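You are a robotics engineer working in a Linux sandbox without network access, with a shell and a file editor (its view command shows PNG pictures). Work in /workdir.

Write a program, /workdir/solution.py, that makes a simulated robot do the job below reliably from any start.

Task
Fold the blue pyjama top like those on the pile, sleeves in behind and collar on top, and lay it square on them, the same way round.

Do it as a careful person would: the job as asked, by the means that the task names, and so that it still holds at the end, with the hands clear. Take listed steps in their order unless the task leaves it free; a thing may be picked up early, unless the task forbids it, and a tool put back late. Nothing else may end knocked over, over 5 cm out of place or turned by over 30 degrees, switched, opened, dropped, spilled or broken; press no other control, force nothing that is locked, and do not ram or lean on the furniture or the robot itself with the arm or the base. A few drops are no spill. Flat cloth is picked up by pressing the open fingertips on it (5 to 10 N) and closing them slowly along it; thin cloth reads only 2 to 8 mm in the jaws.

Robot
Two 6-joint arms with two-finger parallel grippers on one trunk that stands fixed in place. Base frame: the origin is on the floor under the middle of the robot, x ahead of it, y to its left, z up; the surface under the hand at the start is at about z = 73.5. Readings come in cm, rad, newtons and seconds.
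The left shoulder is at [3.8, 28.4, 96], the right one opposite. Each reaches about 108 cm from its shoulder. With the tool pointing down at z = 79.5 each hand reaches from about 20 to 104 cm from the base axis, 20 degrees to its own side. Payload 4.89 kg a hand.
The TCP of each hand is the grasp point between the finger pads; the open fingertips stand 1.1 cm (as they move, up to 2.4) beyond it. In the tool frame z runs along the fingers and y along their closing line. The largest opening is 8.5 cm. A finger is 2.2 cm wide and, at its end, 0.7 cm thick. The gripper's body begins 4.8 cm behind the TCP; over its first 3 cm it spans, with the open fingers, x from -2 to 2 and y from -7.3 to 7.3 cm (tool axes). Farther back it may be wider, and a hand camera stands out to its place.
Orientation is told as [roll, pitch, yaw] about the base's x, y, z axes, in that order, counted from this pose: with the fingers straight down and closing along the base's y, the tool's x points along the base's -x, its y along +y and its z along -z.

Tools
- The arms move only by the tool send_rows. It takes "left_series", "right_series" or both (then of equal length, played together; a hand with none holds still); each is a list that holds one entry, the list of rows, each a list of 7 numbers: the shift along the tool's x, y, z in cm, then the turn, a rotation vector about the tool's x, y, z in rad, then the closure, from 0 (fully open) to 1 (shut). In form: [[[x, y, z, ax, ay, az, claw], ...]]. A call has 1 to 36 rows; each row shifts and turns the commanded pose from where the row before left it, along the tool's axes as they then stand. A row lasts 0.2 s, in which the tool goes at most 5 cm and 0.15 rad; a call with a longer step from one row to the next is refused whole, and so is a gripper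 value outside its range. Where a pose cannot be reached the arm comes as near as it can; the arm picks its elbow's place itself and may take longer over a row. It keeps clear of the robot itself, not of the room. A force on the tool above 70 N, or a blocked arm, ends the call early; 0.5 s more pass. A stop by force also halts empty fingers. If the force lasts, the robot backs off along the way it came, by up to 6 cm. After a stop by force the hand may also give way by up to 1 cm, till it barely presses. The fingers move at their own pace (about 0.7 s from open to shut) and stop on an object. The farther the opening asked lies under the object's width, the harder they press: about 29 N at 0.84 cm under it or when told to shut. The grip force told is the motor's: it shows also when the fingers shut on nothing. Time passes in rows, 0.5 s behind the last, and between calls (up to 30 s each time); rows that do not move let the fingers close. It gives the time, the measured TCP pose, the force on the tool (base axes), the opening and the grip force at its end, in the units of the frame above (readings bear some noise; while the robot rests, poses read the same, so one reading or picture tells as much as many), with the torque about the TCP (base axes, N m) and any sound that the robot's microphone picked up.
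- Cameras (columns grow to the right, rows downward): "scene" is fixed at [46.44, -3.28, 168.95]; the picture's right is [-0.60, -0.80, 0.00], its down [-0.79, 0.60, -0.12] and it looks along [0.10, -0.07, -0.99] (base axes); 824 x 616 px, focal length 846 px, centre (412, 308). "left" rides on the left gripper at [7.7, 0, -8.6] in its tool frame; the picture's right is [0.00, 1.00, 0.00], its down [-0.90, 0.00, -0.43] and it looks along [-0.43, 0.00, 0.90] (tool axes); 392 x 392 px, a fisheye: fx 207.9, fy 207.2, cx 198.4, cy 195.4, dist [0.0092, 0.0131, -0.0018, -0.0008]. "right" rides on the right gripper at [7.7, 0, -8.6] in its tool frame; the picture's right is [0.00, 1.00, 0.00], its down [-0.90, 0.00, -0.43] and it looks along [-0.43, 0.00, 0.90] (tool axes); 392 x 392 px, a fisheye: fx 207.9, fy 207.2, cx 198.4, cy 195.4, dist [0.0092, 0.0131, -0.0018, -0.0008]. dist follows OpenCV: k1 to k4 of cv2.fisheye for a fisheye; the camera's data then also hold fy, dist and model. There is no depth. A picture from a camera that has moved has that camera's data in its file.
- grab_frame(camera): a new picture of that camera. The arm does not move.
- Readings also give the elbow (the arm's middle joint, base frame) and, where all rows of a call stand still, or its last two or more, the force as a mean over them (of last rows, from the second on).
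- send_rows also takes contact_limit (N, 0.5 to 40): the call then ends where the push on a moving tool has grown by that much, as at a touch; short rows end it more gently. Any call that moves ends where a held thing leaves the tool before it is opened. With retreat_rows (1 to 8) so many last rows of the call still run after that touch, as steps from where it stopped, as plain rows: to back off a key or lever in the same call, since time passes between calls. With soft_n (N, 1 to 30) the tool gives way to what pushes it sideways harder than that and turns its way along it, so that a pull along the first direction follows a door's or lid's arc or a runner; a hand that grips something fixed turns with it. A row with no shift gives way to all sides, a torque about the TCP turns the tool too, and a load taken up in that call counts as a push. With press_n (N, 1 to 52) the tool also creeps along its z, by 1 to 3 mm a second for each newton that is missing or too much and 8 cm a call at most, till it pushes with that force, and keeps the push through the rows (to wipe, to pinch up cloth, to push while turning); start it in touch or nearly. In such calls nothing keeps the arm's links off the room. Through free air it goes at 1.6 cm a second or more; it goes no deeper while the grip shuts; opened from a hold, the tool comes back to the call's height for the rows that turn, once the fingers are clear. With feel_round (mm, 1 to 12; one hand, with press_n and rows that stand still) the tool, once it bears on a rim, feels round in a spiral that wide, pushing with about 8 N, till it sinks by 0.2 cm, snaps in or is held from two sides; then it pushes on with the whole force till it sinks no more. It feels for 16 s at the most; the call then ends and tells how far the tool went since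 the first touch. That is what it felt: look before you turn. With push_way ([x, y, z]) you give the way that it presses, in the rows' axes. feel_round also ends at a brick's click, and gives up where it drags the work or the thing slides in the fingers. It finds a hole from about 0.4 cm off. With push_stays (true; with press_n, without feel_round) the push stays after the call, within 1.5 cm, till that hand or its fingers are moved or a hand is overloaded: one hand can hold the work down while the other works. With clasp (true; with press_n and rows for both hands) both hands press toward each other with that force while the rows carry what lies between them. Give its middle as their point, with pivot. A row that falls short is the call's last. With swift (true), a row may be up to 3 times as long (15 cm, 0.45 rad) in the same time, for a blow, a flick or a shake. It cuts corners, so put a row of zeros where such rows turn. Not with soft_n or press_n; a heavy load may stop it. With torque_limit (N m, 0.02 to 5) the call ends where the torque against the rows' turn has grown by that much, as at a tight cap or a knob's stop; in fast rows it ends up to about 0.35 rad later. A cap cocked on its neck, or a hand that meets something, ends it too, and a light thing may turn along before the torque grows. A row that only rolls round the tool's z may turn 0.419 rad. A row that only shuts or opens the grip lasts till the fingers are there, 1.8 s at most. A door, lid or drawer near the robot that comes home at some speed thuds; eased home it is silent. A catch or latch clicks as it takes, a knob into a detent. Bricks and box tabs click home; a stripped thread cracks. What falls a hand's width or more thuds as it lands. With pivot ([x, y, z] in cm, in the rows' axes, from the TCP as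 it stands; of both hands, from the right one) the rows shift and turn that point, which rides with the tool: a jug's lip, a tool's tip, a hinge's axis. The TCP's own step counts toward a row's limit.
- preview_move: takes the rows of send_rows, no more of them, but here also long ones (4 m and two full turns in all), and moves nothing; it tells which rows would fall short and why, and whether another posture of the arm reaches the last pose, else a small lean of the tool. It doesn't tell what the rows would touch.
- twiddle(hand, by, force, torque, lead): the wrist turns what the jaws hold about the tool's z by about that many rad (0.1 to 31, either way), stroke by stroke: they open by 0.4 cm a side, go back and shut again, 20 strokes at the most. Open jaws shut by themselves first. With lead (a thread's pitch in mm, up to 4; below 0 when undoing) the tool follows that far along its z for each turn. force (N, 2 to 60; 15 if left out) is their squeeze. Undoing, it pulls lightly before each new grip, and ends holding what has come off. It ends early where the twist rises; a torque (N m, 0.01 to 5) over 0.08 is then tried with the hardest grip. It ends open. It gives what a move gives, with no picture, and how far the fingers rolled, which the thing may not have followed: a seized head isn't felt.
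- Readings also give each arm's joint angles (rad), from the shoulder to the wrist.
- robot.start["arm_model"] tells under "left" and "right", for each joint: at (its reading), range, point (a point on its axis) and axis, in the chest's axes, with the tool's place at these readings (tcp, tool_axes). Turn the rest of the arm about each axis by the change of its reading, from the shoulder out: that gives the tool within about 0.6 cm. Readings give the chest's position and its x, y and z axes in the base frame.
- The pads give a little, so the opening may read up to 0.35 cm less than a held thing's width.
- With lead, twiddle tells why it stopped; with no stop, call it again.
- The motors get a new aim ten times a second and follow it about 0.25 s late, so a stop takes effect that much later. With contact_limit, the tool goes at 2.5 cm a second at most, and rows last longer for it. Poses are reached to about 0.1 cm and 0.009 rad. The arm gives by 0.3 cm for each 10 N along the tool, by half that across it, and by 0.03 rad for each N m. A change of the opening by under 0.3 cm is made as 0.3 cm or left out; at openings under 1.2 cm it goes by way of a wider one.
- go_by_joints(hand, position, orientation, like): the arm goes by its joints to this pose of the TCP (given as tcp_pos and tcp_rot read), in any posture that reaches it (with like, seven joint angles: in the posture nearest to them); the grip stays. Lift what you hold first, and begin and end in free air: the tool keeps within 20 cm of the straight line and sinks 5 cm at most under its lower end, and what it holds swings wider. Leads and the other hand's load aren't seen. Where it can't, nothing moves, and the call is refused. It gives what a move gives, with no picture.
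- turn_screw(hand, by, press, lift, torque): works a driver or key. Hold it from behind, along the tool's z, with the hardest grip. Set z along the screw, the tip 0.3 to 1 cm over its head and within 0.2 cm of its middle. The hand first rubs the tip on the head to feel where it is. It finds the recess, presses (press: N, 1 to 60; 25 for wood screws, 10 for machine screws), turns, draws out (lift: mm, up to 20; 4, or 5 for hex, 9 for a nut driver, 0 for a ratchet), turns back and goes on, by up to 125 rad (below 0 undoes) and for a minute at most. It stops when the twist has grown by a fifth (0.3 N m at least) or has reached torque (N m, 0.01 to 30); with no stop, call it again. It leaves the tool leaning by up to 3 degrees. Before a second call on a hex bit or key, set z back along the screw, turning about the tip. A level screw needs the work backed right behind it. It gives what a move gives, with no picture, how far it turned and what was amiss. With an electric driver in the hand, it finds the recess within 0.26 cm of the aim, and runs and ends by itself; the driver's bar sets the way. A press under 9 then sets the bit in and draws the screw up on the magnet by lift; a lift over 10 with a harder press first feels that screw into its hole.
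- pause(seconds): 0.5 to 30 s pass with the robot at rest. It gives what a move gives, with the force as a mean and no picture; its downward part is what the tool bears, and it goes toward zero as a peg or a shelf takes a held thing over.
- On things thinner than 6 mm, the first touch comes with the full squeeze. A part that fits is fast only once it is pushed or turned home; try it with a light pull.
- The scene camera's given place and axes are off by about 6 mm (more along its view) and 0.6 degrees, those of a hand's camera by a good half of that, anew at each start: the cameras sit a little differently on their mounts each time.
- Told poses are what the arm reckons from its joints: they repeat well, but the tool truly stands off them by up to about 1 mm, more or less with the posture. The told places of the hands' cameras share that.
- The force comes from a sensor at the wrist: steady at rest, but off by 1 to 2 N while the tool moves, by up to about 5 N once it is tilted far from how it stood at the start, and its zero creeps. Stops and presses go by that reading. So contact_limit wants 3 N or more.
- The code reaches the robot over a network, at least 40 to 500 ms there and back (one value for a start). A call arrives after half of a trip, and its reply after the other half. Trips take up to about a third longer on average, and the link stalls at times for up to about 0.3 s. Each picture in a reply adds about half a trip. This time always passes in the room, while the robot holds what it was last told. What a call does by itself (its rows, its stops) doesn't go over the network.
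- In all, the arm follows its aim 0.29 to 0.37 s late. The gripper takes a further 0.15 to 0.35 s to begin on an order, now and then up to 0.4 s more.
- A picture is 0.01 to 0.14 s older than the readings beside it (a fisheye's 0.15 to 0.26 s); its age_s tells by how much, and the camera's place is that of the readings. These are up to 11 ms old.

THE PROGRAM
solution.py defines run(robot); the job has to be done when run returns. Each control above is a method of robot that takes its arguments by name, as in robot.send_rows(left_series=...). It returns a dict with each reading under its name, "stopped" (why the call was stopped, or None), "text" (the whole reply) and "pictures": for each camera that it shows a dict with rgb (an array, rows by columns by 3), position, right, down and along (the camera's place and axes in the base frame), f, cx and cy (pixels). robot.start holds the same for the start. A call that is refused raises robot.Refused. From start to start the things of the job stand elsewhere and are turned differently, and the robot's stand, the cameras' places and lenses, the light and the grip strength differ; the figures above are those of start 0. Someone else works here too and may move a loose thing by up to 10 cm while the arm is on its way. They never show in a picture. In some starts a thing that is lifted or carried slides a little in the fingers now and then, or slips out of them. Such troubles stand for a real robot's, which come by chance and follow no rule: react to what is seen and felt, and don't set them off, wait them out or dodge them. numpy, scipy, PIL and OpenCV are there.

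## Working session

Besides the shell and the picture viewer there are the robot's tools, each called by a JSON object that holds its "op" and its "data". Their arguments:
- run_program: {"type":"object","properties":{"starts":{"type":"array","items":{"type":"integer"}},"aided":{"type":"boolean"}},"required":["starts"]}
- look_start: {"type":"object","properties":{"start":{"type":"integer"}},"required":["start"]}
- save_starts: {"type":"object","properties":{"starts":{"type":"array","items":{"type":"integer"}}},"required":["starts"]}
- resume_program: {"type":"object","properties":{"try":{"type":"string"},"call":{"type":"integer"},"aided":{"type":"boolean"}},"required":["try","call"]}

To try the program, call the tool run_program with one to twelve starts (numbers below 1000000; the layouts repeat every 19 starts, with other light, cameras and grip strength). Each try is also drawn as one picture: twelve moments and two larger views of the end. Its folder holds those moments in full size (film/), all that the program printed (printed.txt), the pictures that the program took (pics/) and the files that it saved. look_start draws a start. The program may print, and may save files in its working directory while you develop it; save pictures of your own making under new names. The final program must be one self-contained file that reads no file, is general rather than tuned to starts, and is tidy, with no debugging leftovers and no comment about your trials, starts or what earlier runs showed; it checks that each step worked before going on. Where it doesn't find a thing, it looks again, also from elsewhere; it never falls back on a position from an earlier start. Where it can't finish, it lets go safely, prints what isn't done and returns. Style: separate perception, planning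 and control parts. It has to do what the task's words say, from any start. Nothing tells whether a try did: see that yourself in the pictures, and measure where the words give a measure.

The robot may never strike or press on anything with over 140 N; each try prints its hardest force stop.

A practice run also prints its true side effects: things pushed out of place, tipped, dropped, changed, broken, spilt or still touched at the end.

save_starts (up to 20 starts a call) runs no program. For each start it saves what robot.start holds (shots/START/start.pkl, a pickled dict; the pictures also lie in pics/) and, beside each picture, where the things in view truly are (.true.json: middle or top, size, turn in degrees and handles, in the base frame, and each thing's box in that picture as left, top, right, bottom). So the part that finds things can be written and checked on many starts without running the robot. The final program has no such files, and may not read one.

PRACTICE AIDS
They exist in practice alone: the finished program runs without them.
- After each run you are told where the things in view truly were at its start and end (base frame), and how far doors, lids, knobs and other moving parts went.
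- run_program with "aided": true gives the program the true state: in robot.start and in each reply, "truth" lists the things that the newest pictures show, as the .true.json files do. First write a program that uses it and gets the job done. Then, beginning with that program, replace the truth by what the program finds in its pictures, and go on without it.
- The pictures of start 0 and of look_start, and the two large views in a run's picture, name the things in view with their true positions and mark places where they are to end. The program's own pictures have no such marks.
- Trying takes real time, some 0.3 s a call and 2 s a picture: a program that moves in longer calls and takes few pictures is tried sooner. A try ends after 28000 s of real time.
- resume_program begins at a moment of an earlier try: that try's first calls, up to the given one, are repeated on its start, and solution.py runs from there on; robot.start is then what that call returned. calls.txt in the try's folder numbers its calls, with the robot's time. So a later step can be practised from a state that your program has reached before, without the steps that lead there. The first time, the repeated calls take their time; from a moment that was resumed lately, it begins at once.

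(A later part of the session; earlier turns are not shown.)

```bash
cd /workdir/dev; cat a_geom.py d_ctl.py
```

```text
"""Folds a pyjama top like those on its pile and lays it on them.

Lengths are in cm and angles in rad, in the robot's base frame.
"""
import itertools

import cv2
import numpy as np
from scipy import ndimage, optimize
from scipy.spatial import ConvexHull
from scipy.spatial.transform import Rotation

HANDS = ("left", "right")
TABLE_Z = 73.5
TIP = 2.4                   # how far the shut fingertips stand beyond the TCP
JAW = 8.5                   # largest opening
TOUCH_Z = TABLE_Z + TIP     # height of the TCP with the shut fingertips on the table
UPRIGHT = np.zeros(2)       # no lean of the wrist

# Half the outline of the top as it lies flat: (from the hem toward the collar, from the middle line).
PATTERN = np.array([(0, 15.3), (25, 15.8), (25, 19.8), (32.3, 23.6), (37.5, 15.8), (41, 7), (42.7, 5.2), (41.9, 0)])
PATTERN = np.vstack([PATTERN, PATTERN[-2::-1] * [1, -1]])
TOP_LENGTH, BODY_WIDTH = PATTERN[:, 0].max(), 2 * PATTERN[0, 1]


class Trouble(Exception):
    """A step did not work out."""


class Missed(Trouble):
    """The cloth was not taken up, so the step can be tried again."""


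class Spoilt(Trouble):
    """The cloth slipped or came to lie badly, so it has to be spread anew."""


class OutOfReach(Spoilt):
    """The cloth lies where the arms cannot do the next step."""


class Hidden(Spoilt):
    """The loose top is nowhere to be seen on the table."""


# --------------------------------------------------------------------------- geometry

def unit(v):
    return np.asarray(v, float) / max(np.linalg.norm(v), 1e-9)


def perp(v):
    return np.array([-v[1], v[0]])


def heading(v):
    return float(np.arctan2(v[1], v[0]))


def direction(angle):
    return np.array([np.cos(angle), np.sin(angle)])


def wrap(angle):
    return (angle + np.pi) % (2 * np.pi) - np.pi


def distance(a, b):
    return float(np.linalg.norm(np.asarray(a, float) - b))


def excess(value):
    return np.maximum(value, 0.0)


def rim(polygon, pieces=6):
    """Points along the sides of a polygon."""
    share = np.arange(pieces)[:, None, None] / pieces
    return (polygon * (1 - share) + np.roll(polygon, 1, axis=0) * share).reshape(-1, 2)


def pose(xy, z, yaw=0.0, lean=UPRIGHT, gap=0.0):
    """A hand's pose: place, yaw, the way and angle that its wrist leans, and its opening."""
    return np.array([xy[0], xy[1], z, yaw, lean[0], lean[1], gap], float)


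PARKED = {"left": pose((38.0, 40.0), TABLE_Z + 40, gap=JAW), "right": pose((38.0, -40.0), TABLE_Z + 40, gap=JAW)}


def changed(p, xy=None, z=None, yaw=None, lean=None, gap=None):
    q = np.array(p, float)
    for where, value in ((slice(0, 2), xy), (2, z), (3, yaw), (slice(4, 6), lean), (6, gap)):
        if value is not None:
            q[where] = value
    return q


def tool_axes(poses):
    """The tool's axes as matrix columns, for one pose or for rows of poses."""
    p = np.asarray(poses, float)
    zero = np.zeros_like(p[..., 0])
    lean = Rotation.from_rotvec(np.stack([-p[..., 5], p[..., 4], zero], -1))
    spin = Rotation.from_rotvec(np.stack([zero, zero, p[..., 3]], -1))
    return (lean * spin).as_matrix() * [-1.0, 1.0, -1.0]


def densify(paths, step=4.8, turn=0.14):
    """Cuts the hands' equally long lists of poses into short steps, without the first poses."""
    rows = {hand: [] for hand in paths}
    for i in range(1, len(next(iter(paths.values())))):
        count = 1
        for path in paths.values():
            d = path[i] - path[i - 1]
            swing = np.hypot(d[3], np.hypot(d[4], d[5])) * 1.04
            count = max(count, int(np.ceil(np.linalg.norm(d[:3]) / step)), int(np.ceil(swing / turn)))
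        for hand, path in paths.items():
            rows[hand] += [path[i - 1] + (path[i] - path[i - 1]) * (k + 1) / count for k in range(count)]
    return {hand: np.array(r) for hand, r in rows.items()}


def hull(points):
    return points[ConvexHull(points).vertices]


class Frame:
    """Axes on the table: `up` runs from a garment's hem to its collar, `across` to the left of that."""

    def __init__(self, origin, up):
        self.origin, self.up = np.array(origin[:2], float), unit(up)
        self.across = perp(self.up)

    def at(self, along, across=0.0):
        return self.origin + np.multiply.outer(along, self.up) + np.multiply.outer(across, self.across)

    def of(self, xy):
        return (np.asarray(xy)[..., :2] - self.origin) @ np.array([self.up, self.across]).T

    def rectangle(self, length, width):
        return self.at(np.array([0, 0, length, length]), np.array([-1, 1, 1, -1]) * width / 2)

    def turned(self, angle, about):
        """The frame turned about the point that lies `about` cm up from its origin."""
        up = direction(heading(self.up) + angle)
        return Frame(self.at(about) - about * up, up)


class Block:
    """An upright obstacle on a convex ground plan."""

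    def __init__(self, polygon, top):
        self.sides, self.top = ConvexHull(polygon).equations, top

    def beside(self, xy):
        return (xy @ self.sides[:, :2].T + self.sides[:, 2]).max(-1)

    def gap(self, points):
        out, over = self.beside(points[..., :2]), points[..., 2] - self.top
        return np.hypot(excess(out), excess(over)) - excess(-np.maximum(out, over))


class Camera:
    """One picture with its pinhole or fisheye model; `mount` corrects its place, its aim and its focal length."""

    def __init__(self, data, mount=None):
        self.data = data
        self.rgb = np.asarray(data["rgb"])
        self.pos = np.array(data["position"], float)
        self.axes = np.array([data["right"], data["down"], data["along"]], float).T
        self.focal = np.array([data["f"], data.get("fy", data["f"])], float)
        if mount is not None:
            self.pos = self.pos + self.axes @ mount[:3]
            self.axes = self.axes @ Rotation.from_rotvec(mount[3:6]).as_matrix()
            self.focal *= 1 + mount[6]
        self.centre = np.array([data["cx"], data["cy"]], float) - 0.5
        self.dist = np.array(data["dist"], float) if data.get("model") == "fisheye" else None

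    def _bend(self, angle):
        a2, k = np.minimum(angle, 1.5) ** 2, self.dist
        return 1 + a2 * (k[0] + a2 * (k[1] + a2 * (k[2] + a2 * k[3])))

    def project(self, points):
        q = (np.asarray(points, float) - self.pos) @ self.axes
        if self.dist is None:
            return q[..., :2] / np.maximum(q[..., 2:], 1e-3) * self.focal + self.centre
        radius = np.maximum(np.hypot(q[..., 0], q[..., 1]), 1e-9)
        angle = np.arctan2(radius, q[..., 2])
        return q[..., :2] * (angle * self._bend(angle) / radius)[..., None] * self.focal + self.centre

    def on_plane(self, pixels, z):
        m = (np.asarray(pixels, float) - self.centre) / self.focal
        if self.dist is None:
            ray = np.concatenate([m, np.ones_like(m[..., :1])], -1)
        else:
            bent = angle = np.maximum(np.linalg.norm(m, axis=-1), 1e-9)
            for _ in range(8):
                angle = bent / self._bend(angle)
            ray = np.concatenate([m * (np.sin(angle) / bent)[..., None], np.cos(angle)[..., None]], -1)
        ray = ray @ self.axes.T
        return self.pos + ray * ((z - self.pos[2]) / ray[..., 2])[..., None]


class ArmModel:
    """Where an arm's links lie for given poses of its hand, with the elbow up."""

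    RADII = np.array([6.5, 7.5, 4.8, 4.3, 4.3, 4.3, 2.4, 1.4, 2.6])
    FINGERS = 7

    def __init__(self, start, hand):
        model = start["arm_model"][hand]
        origin = np.array(start["chest position"], float)
        joints, axes = np.array(model["point"], float) + origin, np.array(model["axis"], float)
        side = axes[1]
        self.base = joints[0]
        self.upper, self.fore = (np.linalg.norm(v - (v @ side) * side)
                                 for v in (joints[3] - joints[0], joints[4] - joints[3]))
        self.offsets = [(joints[i] - joints[0]) @ side for i in (1, 3, 5)]
        self.link = abs((joints[6] - joints[5]) @ axes[5])
        self.tool = abs((np.array(model["tcp"]) + origin - joints[5]) @ axes[6])

    def links(self, poses):
        """Returns the room left in the joints (cm, below 0 if none) and both ends of each link."""
        poses = np.atleast_2d(poses)
        tcp, axes = poses[:, :3], tool_axes(poses)
        x, y, z = axes[..., 0], axes[..., 1], axes[..., 2]
        wrist = tcp - self.tool * z
        v = wrist - self.base
        azimuth = np.arctan2(v[:, 1], v[:, 0]) - np.arcsin(np.clip(self.offsets[2] / np.hypot(v[:, 0], v[:, 1]), -1, 1))
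        out = np.stack([np.cos(azimuth), np.sin(azimuth), 0 * azimuth], -1)
        side = np.stack([-out[:, 1], out[:, 0], out[:, 2]], -1)
        fifth = np.cross(z, side)
        fifth /= np.linalg.norm(fifth, axis=1, keepdims=True)
        knuckle = wrist - self.link * fifth
        ahead, above = ((knuckle - self.base) * out).sum(1), knuckle[:, 2] - self.base[2]
        span = np.hypot(ahead, above)
        rise = np.arctan2(above, ahead) + np.arccos(
            np.clip((span ** 2 + self.upper ** 2 - self.fore ** 2) / (2 * span * self.upper), -1, 1))
        elbow = self.base + self.upper * (np.cos(rise)[:, None] * out + np.sin(rise)[:, None] * [0, 0, 1.0])
        spin = np.arctan2((np.cross(x, fifth) * -z).sum(1), -(x * fifth).sum(1))
        spin = poses[:, 3] - azimuth + wrap(spin - poses[:, 3] + azimuth)
        room = np.min([self.upper + self.fore - 1.2 - span, ahead - 14, np.hypot(v[:, 0], v[:, 1]) - 28.5,
                       25 * (2.85 - np.abs(spin)), 30 * (0.9 - np.abs((z * side).sum(1)))], axis=0)
        inward = side * np.sign(self.offsets[2])
        fore_end = knuckle + side * (self.offsets[1] - self.offsets[2])
        inner, outer = elbow + side * self.offsets[0], elbow + side * self.offsets[1]
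        body, tips = (2.3 + poses[:, 6:] / 4) * y, excess(poses[:, 6:] / 2 - 0.3) * y
        ends = [(self.base + side * self.offsets[0], inner), (inner + 2 * inward, outer), (outer, fore_end),
                (fore_end - 2 * inward, knuckle), (knuckle - 2.5 * fifth, wrist), (wrist - 2.5 * z, tcp - 9 * z),
                (tcp - 6 * z - body, tcp - 6 * z + body), (tcp + z - tips - 0.01 * x, tcp + z + tips),
                (tcp - 10 * z, tcp - 8.8 * z + 8 * x)]
        return room, np.stack([e[0] for e in ends], 1), np.stack([e[1] for e in ends], 1)


def link_gap(one, two):
    """The least distance between two arms' links, for each pair of poses."""
    points = one[1][:, :, None] + (one[2] - one[1])[:, :, None] * np.linspace(0, 1, 9)[:, None]
    along = (two[2] - two[1])[:, None, None]
    v = points[:, :, :, None] - two[1][:, None, None]
    share = np.clip((v * along).sum(-1) / (along * along).sum(-1), 0, 1)
    gaps = np.linalg.norm(v - share[..., None] * along, axis=-1).min(2)
    return (gaps - ArmModel.RADII[:, None] - ArmModel.RADII).min((1, 2))



# --------------------------------------------------------------------------- control

class Arms:
    """Moves both hands along poses, and pinches, carries and lets go of cloth."""

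    PRESS = 7.0     # newtons

    def __init__(self, robot, room):
        self.robot, self.room = robot, room
        self.reading = robot.start
        self.mount = {hand: None for hand in HANDS}
        self.aim = {hand: pose((0, 0), 0, gap=min(self.opening(hand), JAW)) for hand in HANDS}
        self.aim = {hand: self.measured(hand) for hand in HANDS}

    def measured(self, hand):
        axes = Rotation.from_euler("xyz", self.reading[hand + "_tcp_rot"]).as_matrix()
        lean = unit(axes[:2, 2]) * np.arccos(np.clip(axes[2, 2], -1, 1))
        upright = Rotation.from_rotvec([lean[1], -lean[0], 0]).as_matrix() @ axes
        yaw = self.aim[hand][3] + wrap(heading(upright[:2, 0]) - self.aim[hand][3])
        place = self.reading[hand + "_tcp_pos"]
        return pose(place, place[2], yaw, lean, self.aim[hand][6])

    def opening(self, hand):
        return float(self.reading[hand + "_finger_gap"])

    def force(self, hand):
        return np.array(self.reading.get(hand + "_mean force", self.reading[hand + "_force"]), float)

    def holds(self, hands):
        return all(0.1 < self.opening(hand) < 2.5 for hand in hands)

    def picture(self, hand):
        self.last_frame = self.robot.grab_frame(camera=hand)  #DEV
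        return Camera(self.last_frame["pictures"][hand], self.mount[hand])  #DEV
        return Camera(self.robot.grab_frame(camera=hand)["pictures"][hand], self.mount[hand])

    def _send(self, rows, **options):
        """Plays rows of poses in one call and tells whether the hands got to the last ones."""
        series = {}
        for hand, poses in rows.items():
            chain = np.vstack([self.aim[hand], poses])
            axes = tool_axes(chain)
            shifts = np.einsum("nij,ni->nj", axes[:-1], np.diff(chain[:, :3], axis=0))
            turns = Rotation.from_matrix(axes[:-1].transpose(0, 2, 1) @ axes[1:]).as_rotvec()
            closure = np.clip(1 - chain[1:, 6:] / JAW, 0, 1)
            series[hand + "_series"] = [np.hstack([shifts, turns, closure]).tolist()]
        self.reading = self.robot.send_rows(**series, **options)
        arrived = not self.reading["stopped"]
        for hand, poses in rows.items():
            self.aim[hand] = poses[-1].copy()
            actual = self.measured(hand)
            there = distance(actual[:3], poses[-1][:3]) < 0.8 and distance(actual[3:6], poses[-1][3:6]) < 0.1
            arrived &= there
            if not there or self.reading["stopped"] or options or self.force(hand)[2] < 3:
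                self.aim[hand] = actual
        LOG(self, rows, arrived, options)  #DEV
        return arrived

    def follow(self, paths, step=4.8, settle=0, **options):
        """Moves the given hands through their lists of poses; tells whether they got to the end."""
        rows = densify({hand: [self.aim[hand]] + list(path) for hand, path in paths.items()}, step)
        rows = {hand: np.vstack([r] + [r[-1]] * settle) for hand, r in rows.items()}
        count = len(next(iter(rows.values())))
        return all(self._send({hand: r[i:i + 36] for hand, r in rows.items()}, **options) for i in range(0, count, 36))

    def _route(self, goals):
        """Paths to the goals over everything on the table; where need be, one hand waits or goes aside."""
        lifted, above = ({h: self.room.eased(h, changed(p[h], z=max(p[h][2], TABLE_Z + 15))) for h in HANDS}
                         for p in (self.aim, goals))
        stages = {"n": lifted, "g": above, "p": PARKED}
        best = None
        for route in ("", "gn", "ng", "pn pg", "np gp", "pp", "pn pp pg", "np pp gp", "pn pp gp", "np pp pg"):
            paths = {h: [lifted[h]] + [stages[stop[k]][h] for stop in route.split()] + [above[h]]
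                     for k, h in enumerate(HANDS)}
            margin = self.room.margin(paths)
            if best is None or margin > best[0] + 0.3:
                best = margin, paths
            if margin > 0.5:
                break
        return {hand: best[1][hand] + [goals[hand]] for hand in HANDS}

    def travel(self, goals, settle=0):
        """Takes empty hands to their goals; a hand with none is parked."""
        goals = {**PARKED, **goals}
        if not (self.follow(self._route(goals), settle=settle) or self.follow(self._route(goals), settle=settle)):
            raise Missed("an arm did not get to its place")

    def park(self):
        self.follow(self._route(PARKED))

    def hover(self, plan):
        """Brings the open fingers over their grips."""
        self.travel({hand: self._raised(hand, self._opened(*part), 7.0) for hand, part in plan.items()}, settle=1)

    @staticmethod
    def _opened(grip, poses):
        return changed(poses[0], xy=poses[0][:2] - grip.closing * grip.sweep, gap=grip.opening)

    def _raised(self, hand, start, by):
        return self.room.eased(hand, changed(start, z=start[2] + by))

    def _press(self, starts):
        """Lowers the fingertips on the cloth at these poses and bears on it."""
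        self.follow({hand: [changed(start, z=min(start[2] + 5.5, self.aim[hand][2])), start]
                     for hand, start in starts.items()}, contact_limit=10.0)
        if any(self.aim[hand][2] > start[2] + 3.0 for hand, start in starts.items()):
            self.let_go()
            raise OutOfReach("something is in the fingers' way")
        for _ in range(3):
            self._send({hand: np.array([self.aim[hand]] * 3) for hand in starts}, press_n=self.PRESS)
            if min(self.force(hand)[2] for hand in starts) > 4.0:
                break

    def slide(self, plan):
        """Bears on the cloth and takes it along by the grips' sweeps, without closing the fingers."""
        self._press({hand: self._opened(*part) for hand, part in plan.items()})
        self.follow({hand: [changed(self.aim[hand], xy=self.aim[hand][:2] + grip.closing * grip.sweep)]
                     for hand, (grip, _) in plan.items()}, step=0.6, settle=2, press_n=self.PRESS)
        self.follow({hand: [changed(self.aim[hand], z=self.aim[hand][2] + 4)] for hand in plan})

    def pinch(self, plan):
        """Presses the open fingertips on the cloth and closes them along it; an empty hand tries farther in."""
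        starts = {hand: self._opened(*part) for hand, part in plan.items()}
        empty = list(plan)
        for _ in range(3):
            self._press({hand: starts[hand] for hand in empty})
            rows = {}
            for hand in empty:
                grip, start = plan[hand][0], self.aim[hand]
                shut = changed(start, xy=start[:2] + grip.closing * grip.sweep, gap=0.0)
                rows[hand] = np.array([(start + shut) / 2 if grip.sweep else start, shut])
            self._send(rows, press_n=self.PRESS)
            empty = [hand for hand in empty if not self.holds([hand])]
            if not empty:
                return
            self.follow({hand: [changed(self.aim[hand], z=self.aim[hand][2] + 2)] for hand in empty})
            for hand in empty:
                starts[hand][:2] += 0.7 * plan[hand][0].closing
            self.follow({hand: [changed(starts[hand], z=starts[hand][2] + 2)] for hand in empty}, settle=2)
        self.let_go()
        raise Missed("the fingers did not take up the cloth")

    def carry(self, paths, step=4.0):
        """Takes the cloth along the paths, from their second poses on; tells whether all hands still hold it.

        If one hand loses the cloth early, the other takes it back; if late, the other goes on.
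        """
        lead = max(paths)
        ahead = list(range(1, len(paths[lead])))
        for _ in range(4):
            if self.follow({hand: [changed(path[i], gap=0.0) for i in ahead] for hand, path in paths.items()}, step):
                break
            if not any(self.holds([hand]) for hand in paths):
                break
            nearest = min(ahead, key=lambda i: distance(paths[lead][i][:3], self.aim[lead][:3]))
            if not self.holds(paths) and 0 < nearest < 0.4 * len(paths[lead]):
                ahead = list(range(nearest - 1, -1, -1))
            else:
                ahead = ahead[ahead.index(nearest) + 1:] or ahead[-1:]
        return self.holds(paths)

    def stretch(self):
        """Moves the hands apart till the cloth between them is taut; returns how far apart they then are."""
        apart = unit((self.aim["left"] - self.aim["right"])[:2])
        ways = {"left": apart / 2, "right": -apart / 2}
        for _ in range(14):
            width = distance(self.aim["left"][:2], self.aim["right"][:2])
            pull = (self.force("right") - self.force("left"))[:2] @ apart / 2
            if pull > 2.2 or width > 46.0 or not self.holds(HANDS):
                break
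            step = 3.6 if pull < 0.9 and width < 34.0 else 2.6 if pull < 1.0 else 1.3
            self.follow({hand: [self.room.eased(hand, changed(p, xy=p[:2] + step * ways[hand]))]
                         for hand, p in self.aim.items()})
        return distance(self.aim["left"][:2], self.aim["right"][:2])

    def release(self, paths, opening=1.8):
        """Opens the fingers a little and draws them off the cloth, on along the way that they came."""
        opened, clear = {}, {}
        for hand, path in paths.items():
            now, onward = self.aim[hand], unit(path[-1][:2] - path[-2][:2])
            opened[hand] = changed(now, xy=now[:2] + onward * opening / 3, gap=opening)
            clear[hand] = changed(opened[hand], xy=opened[hand][:2] + onward)
            clear[hand][:3] -= 3.5 * tool_axes(now)[:, 2]
            if not self.room.fits(hand, clear[hand]):
                opened[hand], clear[hand] = changed(now, gap=opening), changed(now, z=now[2] + 3.5, gap=opening)
        self.follow({hand: [p] for hand, p in opened.items()}, settle=1)
        self.follow({hand: [p] for hand, p in clear.items()}, step=2.0)

    def let_go(self):
        """Lowers whatever a hand still holds, opens the fingers and lifts them clear."""
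        for hand in HANDS:
            if self.holds([hand]) and self.aim[hand][6] == 0 and self.aim[hand][2] > TOUCH_Z + 8:
                self.follow({hand: [self.room.eased(hand, changed(self.aim[hand], z=TOUCH_Z + 8))]})
        self.follow({hand: [changed(p, gap=max(p[6], 3.0))] for hand, p in self.aim.items()}, settle=2)
        self.follow({hand: [self._raised(hand, p, excess(TOUCH_Z + 8 - p[2]))] for hand, p in self.aim.items()})
```

```bash
cd /workdir/dev; cat b_see.py devhead.py
```

```text
# --------------------------------------------------------------------------- perception

CELL = 0.2
GRID_ORIGIN = np.array([6.0, -124.0])
GRID_SHAPE = (570, 880)
GRID = np.moveaxis(np.indices(GRID_SHAPE), 0, -1) * CELL + GRID_ORIGIN


def to_cells(xy):
    return (np.asarray(xy, float)[..., :2] - GRID_ORIGIN) / CELL


def to_xy(cells):
    return np.asarray(cells, float) * CELL + GRID_ORIGIN


def area(mask):
    return float(mask.sum()) * CELL ** 2


def grown(mask, by):
    size = 2 * int(round(abs(by) / CELL)) + 1
    operation = cv2.dilate if by > 0 else cv2.erode
    return operation(mask.astype(np.uint8), cv2.getStructuringElement(cv2.MORPH_ELLIPSE, (size, size))) > 0


def opened(mask, radius):
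    return grown(grown(mask, -radius), radius)


def filled(polygon):
    mask = np.zeros(GRID_SHAPE, np.uint8)
    cv2.fillPoly(mask, [np.round(to_cells(polygon)[:, ::-1] * 16).astype(np.int32)], 1, shift=4)
    return mask > 0


def blobs(mask, least):
    """The connected parts of at least `least` square cm, the largest first."""
    count, labels, stats, _ = cv2.connectedComponentsWithStats(mask.astype(np.uint8))
    order = 1 + np.argsort(-stats[1:count, cv2.CC_STAT_AREA])
    return [labels == i for i in order if stats[i, cv2.CC_STAT_AREA] * CELL ** 2 >= least]


def bounding_box(points):
    return cv2.boxPoints(cv2.minAreaRect(points.astype(np.float32))).astype(float)


def extents(points, stations, axis):
    """How far the points reach on the other axis, at each station along this one."""
    slices = [points[np.abs(points[:, axis] - station) < 0.3, 1 - axis] for station in stations]
    return np.array([(s.min(), s.max()) if len(s) else (0.0, 0.0) for s in slices])


class TopView:
    """A picture redrawn as seen from straight above, true to scale at the height z, with the table a neutral grey."""

    GREY = 160.0

    def __init__(self, camera, z, jaws_open=True):
        self.camera, self.z = camera, z
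        uv = camera.project(np.dstack([GRID, np.full(GRID_SHAPE, z)])).astype(np.float32)
        u, v = uv[..., 0], uv[..., 1]
        height, width = camera.rgb.shape[:2]
        off_u, off_v = np.moveaxis((uv - camera.centre) / camera.focal, -1, 0)
        clear_of_fingers = (off_v < 0.13) | (jaws_open & (np.abs(off_u) < 0.28) & (off_v < 0.55))
        self.seen = (u > 1) & (v > 1) & (u < width - 2) & (v < height - 2)
        self.seen &= (np.hypot(off_u, off_v) < 1.03) & clear_of_fingers
        self.image = cv2.remap(camera.rgb, u, v, cv2.INTER_CUBIC).astype(np.float32)
        self._find_cloth(0.12, 0.06)
        self.around = grown(self.cloth, 9) & ~grown(self.cloth, 3) & self.seen
        if self.around.any():
            self.image *= self.GREY / np.maximum(np.median(self.image[self.around], axis=0), 20)
            self._find_cloth(0.30, 0.19)

    def _find_cloth(self, over_red, over_green):
        r, g, b = np.moveaxis(cv2.GaussianBlur(self.image, (0, 0), 0.8), -1, 0)
        self.light = (r + g + b) / 3
        self.blue = self.seen & (b - r > over_red * (b + r) + 4) & (b - g > over_green * (b + g))
        cloth = opened(self.blue, 0.2)
        creases = grown(grown(cloth, 1.0), -1.0) & (self.light < 0.4 * self.GREY)
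        self.cloth = ndimage.binary_fill_holes(cloth | creases)

    def shapes(self, within=True):
        return [Shape(mask, self) for mask in blobs(self.cloth & within, 90)]

    def surface(self):
        """The bare table round the cloth in view, and whatever is paler than that."""
        logs = np.log(cv2.GaussianBlur(self.image, (0, 0), 2.5).clip(0) + 4)
        tint = logs - logs.mean(-1, keepdims=True)
        slope = np.sqrt(sum((d ** 2).sum(-1) for d in np.gradient(logs, CELL, axis=(0, 1))))
        usable = self.seen & self.around.any()
        even = opened(usable & (slope < 0.07) & (np.linalg.norm(tint, axis=-1) < 0.11), 1.0)
        bare = max(blobs(even, 100) or [even], key=lambda part: (part & self.around).sum())
        paleness = (tint[..., 2] - tint[..., 0]) * (usable & (self.light > 0.6 * self.GREY) & ~grown(self.cloth, 2))
        return bare, ndimage.binary_propagation(opened(paleness > 0.16, 1.0), mask=opened(paleness > 0.1, 0.6))


class Shape:
    """The outline of a piece of cloth, and the print that shows on it."""

    def __init__(self, mask, view):
        self.mask, self.area, self.z = mask, area(mask), view.z
        self.points = GRID[mask]
        self.centre = self.points.mean(0)
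        contours = cv2.findContours(mask.astype(np.uint8), cv2.RETR_EXTERNAL, cv2.CHAIN_APPROX_NONE)[0]
        self.outline = to_xy(max(contours, key=len)[:, 0, ::-1])
        self.whole = not (grown(mask, 0.6) & ~view.seen).any()
        printed = grown(mask, -0.6) & ~view.blue & (view.light > 1.15 * np.median(view.light[mask]))
        self.marks = [GRID[part] for part in blobs(printed, 0.6)]

    def mark_places(self):
        return np.array([mark.mean(0) for mark in self.marks])

    def print_area(self):
        return sum(len(mark) for mark in self.marks) * CELL ** 2

    def covers(self, xy):
        cells = np.moveaxis(to_cells(xy), -1, 0)
        return ndimage.map_coordinates(self.mask.astype(np.uint8), cells, order=0) > 0

    def farthest(self, way):
        return self.outline[np.argmax(self.outline @ way)]

    def edge(self, start, way):
        """The last point of the cloth on the line from `start` along `way`."""
        line = start + np.arange(0, 45, CELL / 2)[:, None] * way
        inside = np.flatnonzero(self.covers(line))
        if not len(inside):
            raise Spoilt("the cloth does not lie where its edge should be")
        return line[inside[-1]]

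    def sleeve_tip(self, frame, side):
        """The outermost point on that side of the upper half, in the frame's own measures."""
        local = frame.of(self.outline)
        upper = local[local[:, 0] > 0.55 * local[:, 0].max()]
        return upper[np.argmax(upper @ [0.3, side])]

    def corners(self):
        """The outward corners, each with the ways along its two sides."""
        line = ndimage.gaussian_filter1d(self.outline, 1.5, axis=0, mode="wrap")
        if cv2.contourArea(line.astype(np.float32), True) < 0:
            line = line[::-1]
        back, on = line - np.roll(line, 9, axis=0), np.roll(line, -9, axis=0) - line
        turn = wrap(np.arctan2(on[:, 1], on[:, 0]) - np.arctan2(back[:, 1], back[:, 0]))
        peaks = np.flatnonzero((turn > 0.6) & (turn == ndimage.maximum_filter1d(turn, 13, mode="wrap")))
        return [(line[i], unit(line[(i + 22) % len(line)] - line[i]), unit(line[i - 22] - line[i])) for i in peaks]


class Garment:
    """A top's axes and measures, flat or folded. The origin is the middle of its lower edge."""

    def __init__(self, shape, up, straight):
        """`straight` tells how far up from the lower edge its two sides run parallel."""
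        self.shape, self.frame = shape, Frame(shape.centre, up)
        stations = np.arange(2.5, straight, 1.0)
        for _ in range(3):
            self.frame = Frame(self.frame.at(np.percentile(self.frame.of(shape.points)[:, 0], 1.0)), self.frame.up)
            slope, offset = np.polyfit(stations, self.sides(stations).mean(1), 1)
            self.frame = Frame(self.frame.at(0.0, offset), self.frame.up + slope * self.frame.across)
        self.width = float(np.median(np.ptp(self.sides(stations), axis=1)))
        columns = extents(self.frame.of(shape.points), np.linspace(-0.33, 0.33, 9) * self.width, 1)
        self.frame = Frame(self.frame.at(np.median(columns[:, 0])), self.frame.up)
        self.length = float(self.frame.of(shape.points)[:, 0].max())

    def sides(self, stations):
        """Where its right and its left edge lie at each station."""
        return extents(self.frame.of(self.shape.points), stations, 0)

    def flatness(self):
        """How much of the flat pattern it shares, from 0 to 1."""
        pattern = filled(self.frame.at(PATTERN[:, 0] + self.length - TOP_LENGTH, PATTERN[:, 1]))
        return area(pattern & self.shape.mask) / area(pattern | self.shape.mask)

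    def face_up(self):
        return len(self.shape.marks) >= (4 if self.length > 0.85 * TOP_LENGTH else 6)

    def sleeves_out(self):
        """Whether no sleeve lies under the body. The left one, by which it is drawn, may be a little gathered."""
        return all(side * self.shape.sleeve_tip(self.frame, side)[1] > PATTERN[:, 1].max() - short
                   for side, short in ((1, 4.0), (-1, 2.0)))


class Table:
    """The edges of the table and the ground plans of the things on it."""

    def __init__(self, cameras):
        bare = np.any([TopView(camera, TABLE_Z).surface()[0] for camera in cameras], axis=0)
        if area(bare) < 2500:
            raise Missed("the table was not found")
        self.near, self.far = self._limits(bare, 0, 90)
        self.right, self.left = self._limits(bare, 1, 65)
        views = [view for view in (TopView(camera, TABLE_Z + 2.5) for camera in cameras) if view.cloth.any()]
        remoteness = [np.where(view.seen, np.linalg.norm(GRID - view.camera.pos[:2], axis=-1), 1e3) for view in views]
        pale = np.choose(np.argmin(remoteness, axis=0), [view.surface()[1] for view in views])
        self.things = [self._ground_plan(part) for part in blobs(pale & self.top(-2.0) & ~bare, 60)]

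    @staticmethod
    def _limits(bare, axis, percent):
        lines = [np.flatnonzero(line) for line in (bare.T if axis == 0 else bare)]
        ends = np.array([(line[0], line[-1]) for line in lines if len(line) > 100]) * CELL + GRID_ORIGIN[axis]
        return float(np.percentile(ends[:, 0], 35)) - 1.0, float(np.percentile(ends[:, 1], percent)) + 1.0

    def _ground_plan(self, part):
        """The rectangle round a thing, along those of its sides that lie well inside the table."""
        down, right = np.gradient(ndimage.gaussian_filter(ndimage.binary_fill_holes(part).astype(float), 5))
        frame = Frame((0, 0), direction(np.angle(((down + 1j * right)[self.top(-6.0)] ** 4).sum()) / 4))
        low, high = np.percentile(frame.of(GRID[part]), (0.1, 99.9), axis=0) + [[-0.5], [0.5]]
        return Frame(frame.at(low[0], (low[1] + high[1]) / 2), frame.up).rectangle(*(high - low))

    def top(self, margin):
        low, high = np.array([self.near, self.right]) - margin, np.array([self.far, self.left]) + margin
        return ((GRID > low) & (GRID < high)).all(-1)


class Pile:
    """The pile of folded tops: its size, and its axes with the origin in the middle and `up` toward the collars."""

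    ROUNDING = 0.75     # the rounded, shaded rim that does not show from above

    def __init__(self, shape, top):
        self.top, self.shape = top, shape
        outline = Garment(shape, collar_way(shape), 16.0)
        self.length, self.width = outline.length + 2 * self.ROUNDING, outline.width + 2 * self.ROUNDING
        self.centre = outline.frame.at(outline.length / 2 + 0.3)
        self.frame = Frame(self.centre, outline.frame.up)
        self.plan = Frame(self.frame.at(-self.length / 2), self.frame.up).rectangle(self.length, self.width)
        self.block = Block(self.plan, top - 1.5)

    def hidden(self, view):
        """The part of a top view that the pile takes up."""
        top = view.camera.on_plane(view.camera.project(np.column_stack([self.plan, np.full(4, self.top)])), view.z)
        return grown(filled(hull(np.vstack([self.plan, top[:, :2]]))), 1.2)

    def overhang(self, shape):
        """How far the shape reaches out over any of the pile's edges."""
        return float(self.block.beside(shape.outline).max())


class Packet(Garment):
    """The folded top, with the places of its print by which it can be found again on the pile."""

    def __init__(self, shape, up):
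        super().__init__(shape, up, 16.0)
        self.marks = self.frame.of(shape.mark_places()) if shape.marks else np.zeros((0, 2))

    def faults(self, pile):
        """What keeps it from being a neat match of those on the pile."""
        if len(self.marks) < 5 or self.shape.print_area() < 0.8 * pile.shape.print_area():
            return ["its front is not all on top"]
        along, across = self.frame.of(self.shape.outline).T
        checks = {"it is not as long as the others": abs(self.length - pile.length - 0.9) > 2.2,
                  "it is not as wide as the others": abs(self.width - pile.width) > 2.1,
                  "something sticks out": max(np.abs(across).max() - self.width / 2, -along.min()) > 1.5,
                  "its collar is not in the middle": abs(self.marks[1:, 1].mean()) > 2.0}
        return [fault for fault, found in checks.items() if found]

    def found_in(self, shape, near):
        """Its frame now, from the whole print in that shape whose moon lies nearest to `near`, or None."""
        places = shape.mark_places()
        moons = [place for place, mark in zip(places, shape.marks) if len(mark) > 0.6 * len(self.shape.marks[0])]
        stars = self.marks[1:] - self.marks[0]
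        for moon in sorted(moons, key=lambda place: distance(place, near)):
            gaps = [np.linalg.norm(Frame(moon, direction(angle)).at(*stars.T)[:, None] - places, axis=-1)
                    for angle in np.arange(72) * np.pi / 36]
            best = min(gaps, key=lambda gap: np.minimum(gap.min(1), 2.5).sum())
            matched = best.min(1) < 1.8
            if matched.sum() >= 4:
                own = np.vstack([self.marks[0], self.marks[1:][matched]])
                seen = np.vstack([moon, places[best.argmin(1)][matched]])
                turn = np.angle(np.vdot((own - own.mean(0)) @ (1, 1j), (seen - seen.mean(0)) @ (1, 1j)))
                return Frame(Frame(seen.mean(0), direction(turn)).at(*-own.mean(0)), direction(turn))
        return None

    def miss(self, frame, goal):
        """How far, at the most, its edges lie from where they should."""
        here, there = (goal.of(axes.rectangle(self.length, self.width)) for axes in (frame, goal))
        return float(np.abs(here - there).max())


def collar_way(shape):
    """The side of a folded top on which the stars leave the moon open."""
    moon = np.array(cv2.minEnclosingCircle(shape.marks[0].astype(np.float32))[0])
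    box = bounding_box(shape.outline)
    sides = [unit(side) for side in box - np.roll(box, 1, axis=0)]
    return max(sides, key=lambda side: side @ (moon - shape.mark_places()[1:].mean(0)))


def squareness(shape):
    return shape.area / cv2.contourArea(bounding_box(shape.outline).astype(np.float32))


def looks_folded(shape):
    return shape.whole and len(shape.marks) >= 4 and squareness(shape) > 0.8 and 250 < shape.area < 650


def triangulate(cameras, shapes, z):
    """From views of one print out of several sides and heights: the camera's errors and the print's height."""
    first = shapes[0].mark_places()
    pixels = []
    for camera, shape in zip(cameras, shapes):
        places = shape.mark_places()
        places = places[np.linalg.norm(first[:, None] - places, axis=-1).argmin(1)]
        pixels.append(camera.project(np.column_stack([places, np.full(len(places), z)])))
    likely = np.array([0.25, 0.25, 0.25, 0.006, 0.006, 0.006, 0.02])

    def misfit(guess):
        places = np.array([Camera(c.data, guess[:7] * likely).on_plane(p, guess[7])[:, :2] for c, p in zip(cameras, pixels)])
        return np.r_[(places - np.median(places, axis=0)).ravel() / 0.05, guess[:7]]

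    best = optimize.least_squares(misfit, np.r_[np.zeros(7), z], loss="soft_l1").x
    return best[:7] * likely, float(best[7])


def loose_corners(shape):
    """Places beside the corners of crumpled cloth where both fingertips bear on it.

    Each is given as (corner, spot, closing way, worth). Cuffs and hem corners lie far out and carry no print.
    """
    bulk = opened(shape.mask, 4.5)
    out = ndimage.distance_transform_edt(~bulk) * CELL if bulk.any() else np.full(GRID_SHAPE, 5.0)
    found = []
    for corner, on, back in shape.corners():
        options = []
        for way, inward in ((on, perp(on)), (back, -perp(back))):
            spot = corner + 3.1 * way + 1.3 * inward
            fingers = spot + np.outer([-1.6, 1.6], way)
            free = np.minimum(out[tuple(np.round(to_cells(fingers)).astype(int).T)], 5.0)
            printed = any(np.linalg.norm(mark - spot, axis=1).min() < 4.0 for mark in shape.marks)
            options.append((corner, spot, way, float(np.where(shape.covers(fingers), free, -3.0).mean()) - 8.0 * printed))
        found.append(max(options, key=lambda option: option[3]))
    return found


def outermost_pairs(shape, last_held):
    """Pairs of loose corners, those that lie far apart and far out first, but not the pair last held."""
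    def worth(pair):
        again = all(any(distance(corner[0], place) < 8.0 for corner in pair) for place in last_held)
        return distance(pair[0][0], pair[1][0]) + pair[0][3] + pair[1][3] - 40.0 * (again and len(last_held) == 2)

    pairs = itertools.combinations(loose_corners(shape), 2)
    return sorted((pair for pair in pairs if distance(pair[0][1], pair[1][1]) > 12.0), key=worth, reverse=True)


def find_hem(shape, expected=None):
    """The frame at the straight, square end of the body and its two corners (left first), or None."""
    best, found = 0.86, None
    for angle in np.arange(36) * np.pi / 18:
        up = direction(angle)
        left, right = (shape.farthest(side * perp(up) - up) for side in (1, -1))
        width = distance(left, right)
        if not BODY_WIDTH - 5 < width < BODY_WIDTH + 3:
            continue
        frame = Frame((left + right) / 2, -perp(left - right))
        along, across = frame.of(shape.points).T
        inside = ((along > 0) & (along < 12) & (np.abs(across) < width / 2)).sum() * CELL ** 2
        outside = (along < 12).sum() * CELL ** 2 - inside
        score = inside / (12 * width + outside)
        if expected is not None and frame.up @ expected > 0.85:
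            score += 0.08
        if score > best:
            best, found = score, (frame, left, right)
    return found


def followed(frame, before, now, side):
    """The frame, moved as the top's edge on that side has moved from one outline to the next."""
    stations, (old, new) = np.arange(6.0, 22.0), (frame.of(shape.points) for shape in (before, now))
    shifts = (extents(new, stations, 0) - extents(old, stations, 0))[:, (side + 1) // 2]
    slope, offset = np.polyfit(stations, shifts, 1)
    return Frame(frame.at(new[:, 0].max() - old[:, 0].max(), offset), frame.up + slope * frame.across)


def has_moved(shape, view, spot):
    """Whether a fresh view shows other cloth round `spot` than the shape had there."""
    ring = spot + 4.5 * np.array([direction(a) for a in np.arange(12) * np.pi / 6])
    window = filled(ring) & view.seen
    return area(window & opened(view.cloth ^ shape.mask, 0.6)) > 0.3 * area(window)

import os, builtins, time, pickle
_LOG = open("log.txt", "a")
_T0 = time.time()
def print(*a, **k):
    k.pop("flush", None)
    builtins.print(*a, **k, file=_LOG, flush=True)
START = int(os.getcwd().split("start")[-1].split("_")[0]) if "start" in os.getcwd() else -1
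np.set_printoptions(precision=2, suppress=True, linewidth=200)
def LOG(arms, rows, arrived, options):
    L = arms.reading
    print("  mv t=%.1f w=%.0f n=%d" % (L["time"], time.time() - _T0, len(next(iter(rows.values())))), options or "",
          *[f"| {h[0]} {arms.measured(h)[:6]} g{L[h+'_finger_gap']} F{L[h+'_force']}" for h in rows],
          "" if arrived or options else "SHORT " + str([l for l in L["text"].split("\n") if "short" in l or "stopped" in l]))
def SAVE(tag, view, centre, marks=(), half=32):
    c = np.round(to_cells(centre)).astype(int); n = int(half / CELL)
    im = np.pad(view.image, ((n, n), (n, n), (0, 0)))[c[0]:c[0] + 2 * n, c[1]:c[1] + 2 * n]
    im = np.clip(cv2.resize(np.ascontiguousarray(im[::-1, ::-1, ::-1]), None, fx=2, fy=2, interpolation=cv2.INTER_CUBIC), 0, 255).astype(np.uint8)
    for m in marks:
        m = np.atleast_2d(m)
        q = np.round((2 * n - 1 - (to_cells(m) - c + n))[:, ::-1] * 2).astype(np.int32)
        if len(q) == 1: cv2.circle(im, tuple(map(int, q[0])), 4, (0, 0, 255), 1)
        else: cv2.polylines(im, [q], len(q) > 2, (0, 255, 0), 1)
    cv2.imwrite(f"o_{tag}.png", im)
    pickle.dump(view.camera.data, open(f"cam_{tag}.pkl", "wb"))
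def truth(r, name="blue pyjama top"):
    return [x for x in (r.get("truth") or []) if x["name"] == name]
_N = [0]
def TRUE(frame):
    return [(x["own_corners"], x["neck"], x["top_z"]) for x in truth(frame)]
def SEEN(eyes, view, shape):
    _N[0] += 1; eyes.dev = (str(_N[0]), view, shape.centre)
    print("VIEW", _N[0], "area %.0f" % shape.area, shape.centre, TRUE(eyes.arms.last_frame))
    SAVE(*eyes.dev)
def MARK(eyes, plan):
    SAVE(*eyes.dev, [g.spot + np.outer([-0.5, 0.5], g.closing) * g.opening for g, _ in plan.values()] + [p[-1][:2] for _, p in plan.values()])
def STACKED(job, packet, frame, goal, shape):
    P = job.room.pile; loc = P.frame.of(shape.points)
    SAVE(*job.eyes.dev, [P.plan] + ([frame.rectangle(packet.length, packet.width)] if frame else []))
    import shutil; shutil.copy("o_%s.png" % job.eyes.dev[0], "o_end.png")
    print("STACK union", loc.min(0), loc.max(0), frame and ("miss %.1f" % packet.miss(frame, goal), goal.of(frame.at(packet.length / 2)) - (packet.length / 2, 0), "turn %.1f" % np.degrees(wrap(heading(frame.up) - heading(goal.up)))), "over %.1f" % P.overhang(shape))
    items = truth(job.arms.last_frame, "folded pyjama top"); me = truth(job.arms.last_frame)
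    if items and me:
        it = max(items, key=lambda x: x["centre"][2]); F = Frame(it["centre"], direction(np.radians(it["yaw"] + 90)))
        if F.up @ P.frame.up < 0: F = Frame(F.origin, -F.up)
        me = me[0]
        print("TRUE pile", [(P.frame.of(np.array(x["centre"])), x["yaw"]) for x in items], "corners", *F.of(np.array(me["corners"])), "neck", F.of(np.array(me["neck"])), me["neck"][2], "own", *F.of(np.array(me["own_corners"])), "top", me["top_z"])
def SPLIT(job, paths):
    kind, job.split, A = job.split, None, job.arms
    if kind == "collar":
        for up in (2.0, 5.0):
            A.follow({h: [changed(p[0], xy=A.aim[h][:2], z=p[0][2] + up, gap=0.0)] for h, p in paths.items()})
        return paths
    p = paths["right"]; done = 0
    for back in (5, 3):
        k = len(p) - back; A.carry({"right": p[done:k + 1]}); done = k
        cam = A.picture("right"); pickle.dump(cam.data, open(f"cam_tow{back}.pkl", "wb")); cv2.imwrite(f"k_tow{back}.png", cam.rgb[..., ::-1])
        P = job.room.pile
        for me in truth(A.last_frame): print("MID", P.frame.of(A.aim["right"]), "neck", P.frame.of(np.array(me["neck"])), me["neck"][2], "corners", *P.frame.of(np.array(me["corners"])))
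    return {"right": p[done:]}
def SIDEVIEWS(job):
    P = job.room.pile
    for k, (yaw, slant) in enumerate(((0.0, 0.85), (0.0, -0.85))):
        try:
            v = job.eyes.look(P.centre, 27, P.top, yaw, slant)
            cv2.imwrite(f"side_{k}.png", v.camera.rgb[..., ::-1]); pickle.dump(v.camera.data, open(f"cam_side{k}.pkl", "wb"))
        except Trouble as e:
            print("no side view", e)
```

```bash
cd /workdir/dev; cat rows.py; ls /workdir/runs/025_start153 | head -60; grep -E "FLAT|VIEW|SIDE|STRIP|PACKET" /workdir/runs/025_start153/log.txt | cut -c1-200; nproc; free -g
```

```text
# rows.py RUN "starts" "tags" W [crop]
import sys,cv2,numpy as np,os
from sheet import sheet
run,starts,tags,w=sys.argv[1],sys.argv[2].split(),sys.argv[3].split(),int(sys.argv[4])
crop=int(sys.argv[5]) if len(sys.argv)>5 else 0
cols=int(sys.argv[6]) if len(sys.argv)>6 else len(tags)
ims,labs=[],[]
for s in starts:
    for t in tags:
        t,_,c=t.partition(':'); c=int(c) if c else crop
        f=f'/workdir/runs/{run}_start{s}/'+(t if t[0]=='k' else 'o_'+t)+'.png'
        a=cv2.imread(f) if os.path.exists(f) else np.zeros((640,640,3),np.uint8)
        if c: a=a[c:-c,c:-c]
        a=np.clip((a/255.0)**0.8*275,0,255).astype(np.uint8)
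        ims.append(a); labs.append(f'{s}/{t}')
sheet(ims,'/workdir/v/'+(sys.argv[7] if len(sys.argv)>7 else 'a')+'.jpg',cols,w,labs)
calib.pkl
calls.txt
cam_1.pkl
cam_10.pkl
cam_11.pkl
cam_12.pkl
cam_13.pkl
cam_2.pkl
cam_3.pkl
cam_4.pkl
cam_5.pkl
cam_6.pkl
cam_7.pkl
cam_8.pkl
cam_9.pkl
film
film.png
log.txt
o_1.png
o_10.png
o_11.png
o_12.png
o_13.png
o_2.png
o_3.png
o_4.png
o_5.png
o_6.png
o_7.png
o_8.png
o_9.png
o_end.png
pics
printed.txt
solution.py
tow.pkl
VIEW 1 area 269 [ 52.25 -21.92] []
VIEW 2 area 859 [ 55.11 -33.26] []
FLAT [ 40.81 -32.87] 0.01 L 27.7 w 30.2 flat 0.500 marks 2 [26.9  19.51] [ 24.25 -23.08]
VIEW 3 area 1324 [ 50.97 -35.18] []
FLAT [ 30.28 -35.47] 0.01 L 42.3 w 30.8 flat 0.934 marks 0 [30.88 20.43] [ 34.99 -17.8 ]
VIEW 4 area 1361 [ 51.94 -25.36] []
FLAT [ 30.86 -25.13] -0.01 L 42.4 w 30.9 flat 0.952 marks 0 [31.47 21.13] [ 27.41 -21.32]
VIEW 5 area 1355 [ 52.43 -35.55] []
FLAT [ 31.47 -35.46] -0.01 L 42.4 w 31.0 flat 0.954 marks 0 [31.46 21.26] [ 32.19 -19.33]
VIEW 6 area 1377 [ 52.4  -24.79] []
FLAT [ 31.11 -24.76] -0.01 L 42.5 w 31.0 flat 0.961 marks 0 [32.06 22.5 ] [ 31.71 -20.11]
VIEW 7 area 1384 [ 52.77 -34.96] []
FLAT [ 31.51 -35.11] -0.01 L 42.5 w 31.0 flat 0.963 marks 0 [31.44 23.45] [ 35.5 -18.7]
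VIEW 8 area 1393 [ 52.26 -24.61] []
FLAT [ 30.81 -24.82] -0.00 L 42.8 w 31.0 flat 0.966 marks 0 [32.34 23.08] [ 34.82 -19.32]
VIEW 9 area 1094 [ 52.1  -20.91] []
SIDE -1 [-8.48 -9.06 -9.45 -9.43 -9.41 -9.19 -8.98 -9.16 -9.14 -8.52]
VIEW 10 area 778 [ 51.64 -25.94] []
SIDE 1 [8.84 8.94 9.05 9.15 9.06 8.96 8.87 8.78 8.68 8.58]
STRIP [ 30.46 -25.03] -0.04 L 43.1 w 18.4
VIEW 11 area 436 [ 42.77 -24.87] []
PACKET [ 54.01 -24.4 ] -3.09 L 23.8 w 19.2 marks [11.12 -0.46] []
VIEW 12 area 461 [ 44.97 -68.75] []
VIEW 13 area 450 [ 45.13 -69.34] []
2
               total        used        free      shared  buff/cache   available
Mem:               3           0           3           0           0           3
Swap:              0           0           0
```

```bash
cd /workdir/dev; python3 rows.py 025 "153" "2 3 4 5 6 7 8 9 10 11 12 13" 400 40 4; cat /workdir/runs/025_start153/calls.txt | sed -n 40,100p | cut -c1-160
```

```text
40 84.6 s send_rows
41 84.6 s grab_frame
42 88.5 s send_rows
43 89.8 s send_rows
44 95.6 s send_rows
45 102.7 s send_rows
46 103.8 s send_rows
47 104.9 s send_rows
48 109.4 s send_rows
49 109.5 s grab_frame
50 114.2 s send_rows
51 114.3 s grab_frame
52 118.0 s send_rows
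53 119.3 s send_rows
54 121.0 s send_rows
55 122.6 s send_rows
56 124.3 s send_rows
57 125.4 s send_rows
58 129.5 s send_rows
59 129.6 s grab_frame
60 135.3 s send_rows
61 135.4 s grab_frame
62 139.1 s send_rows
63 140.4 s send_rows
64 141.5 s send_rows
65 143.4 s send_rows
66 145.2 s send_rows
67 146.3 s send_rows
68 152.0 s send_rows
69 152.1 s grab_frame
70 157.0 s send_rows
71 157.1 s grab_frame
72 160.9 s send_rows
73 162.2 s send_rows
74 163.9 s send_rows
75 165.4 s send_rows
76 166.5 s send_rows
77 167.6 s send_rows
78 171.7 s send_rows
79 171.8 s grab_frame
80 177.5 s send_rows
81 177.6 s grab_frame
82 181.3 s send_rows
83 182.6 s send_rows
84 184.3 s send_rows
85 186.1 s send_rows
86 187.8 s send_rows
87 188.9 s send_rows
88 194.6 s send_rows
89 194.7 s grab_frame
90 199.6 s send_rows
91 199.7 s grab_frame
92 203.4 s send_rows
93 204.7 s send_rows
94 206.6 s send_rows
95 208.1 s send_rows
96 209.8 s send_rows
97 210.9 s send_rows
98 215.1 s send_rows
99 215.1 s grab_frame
100 220.8 s send_rows
```

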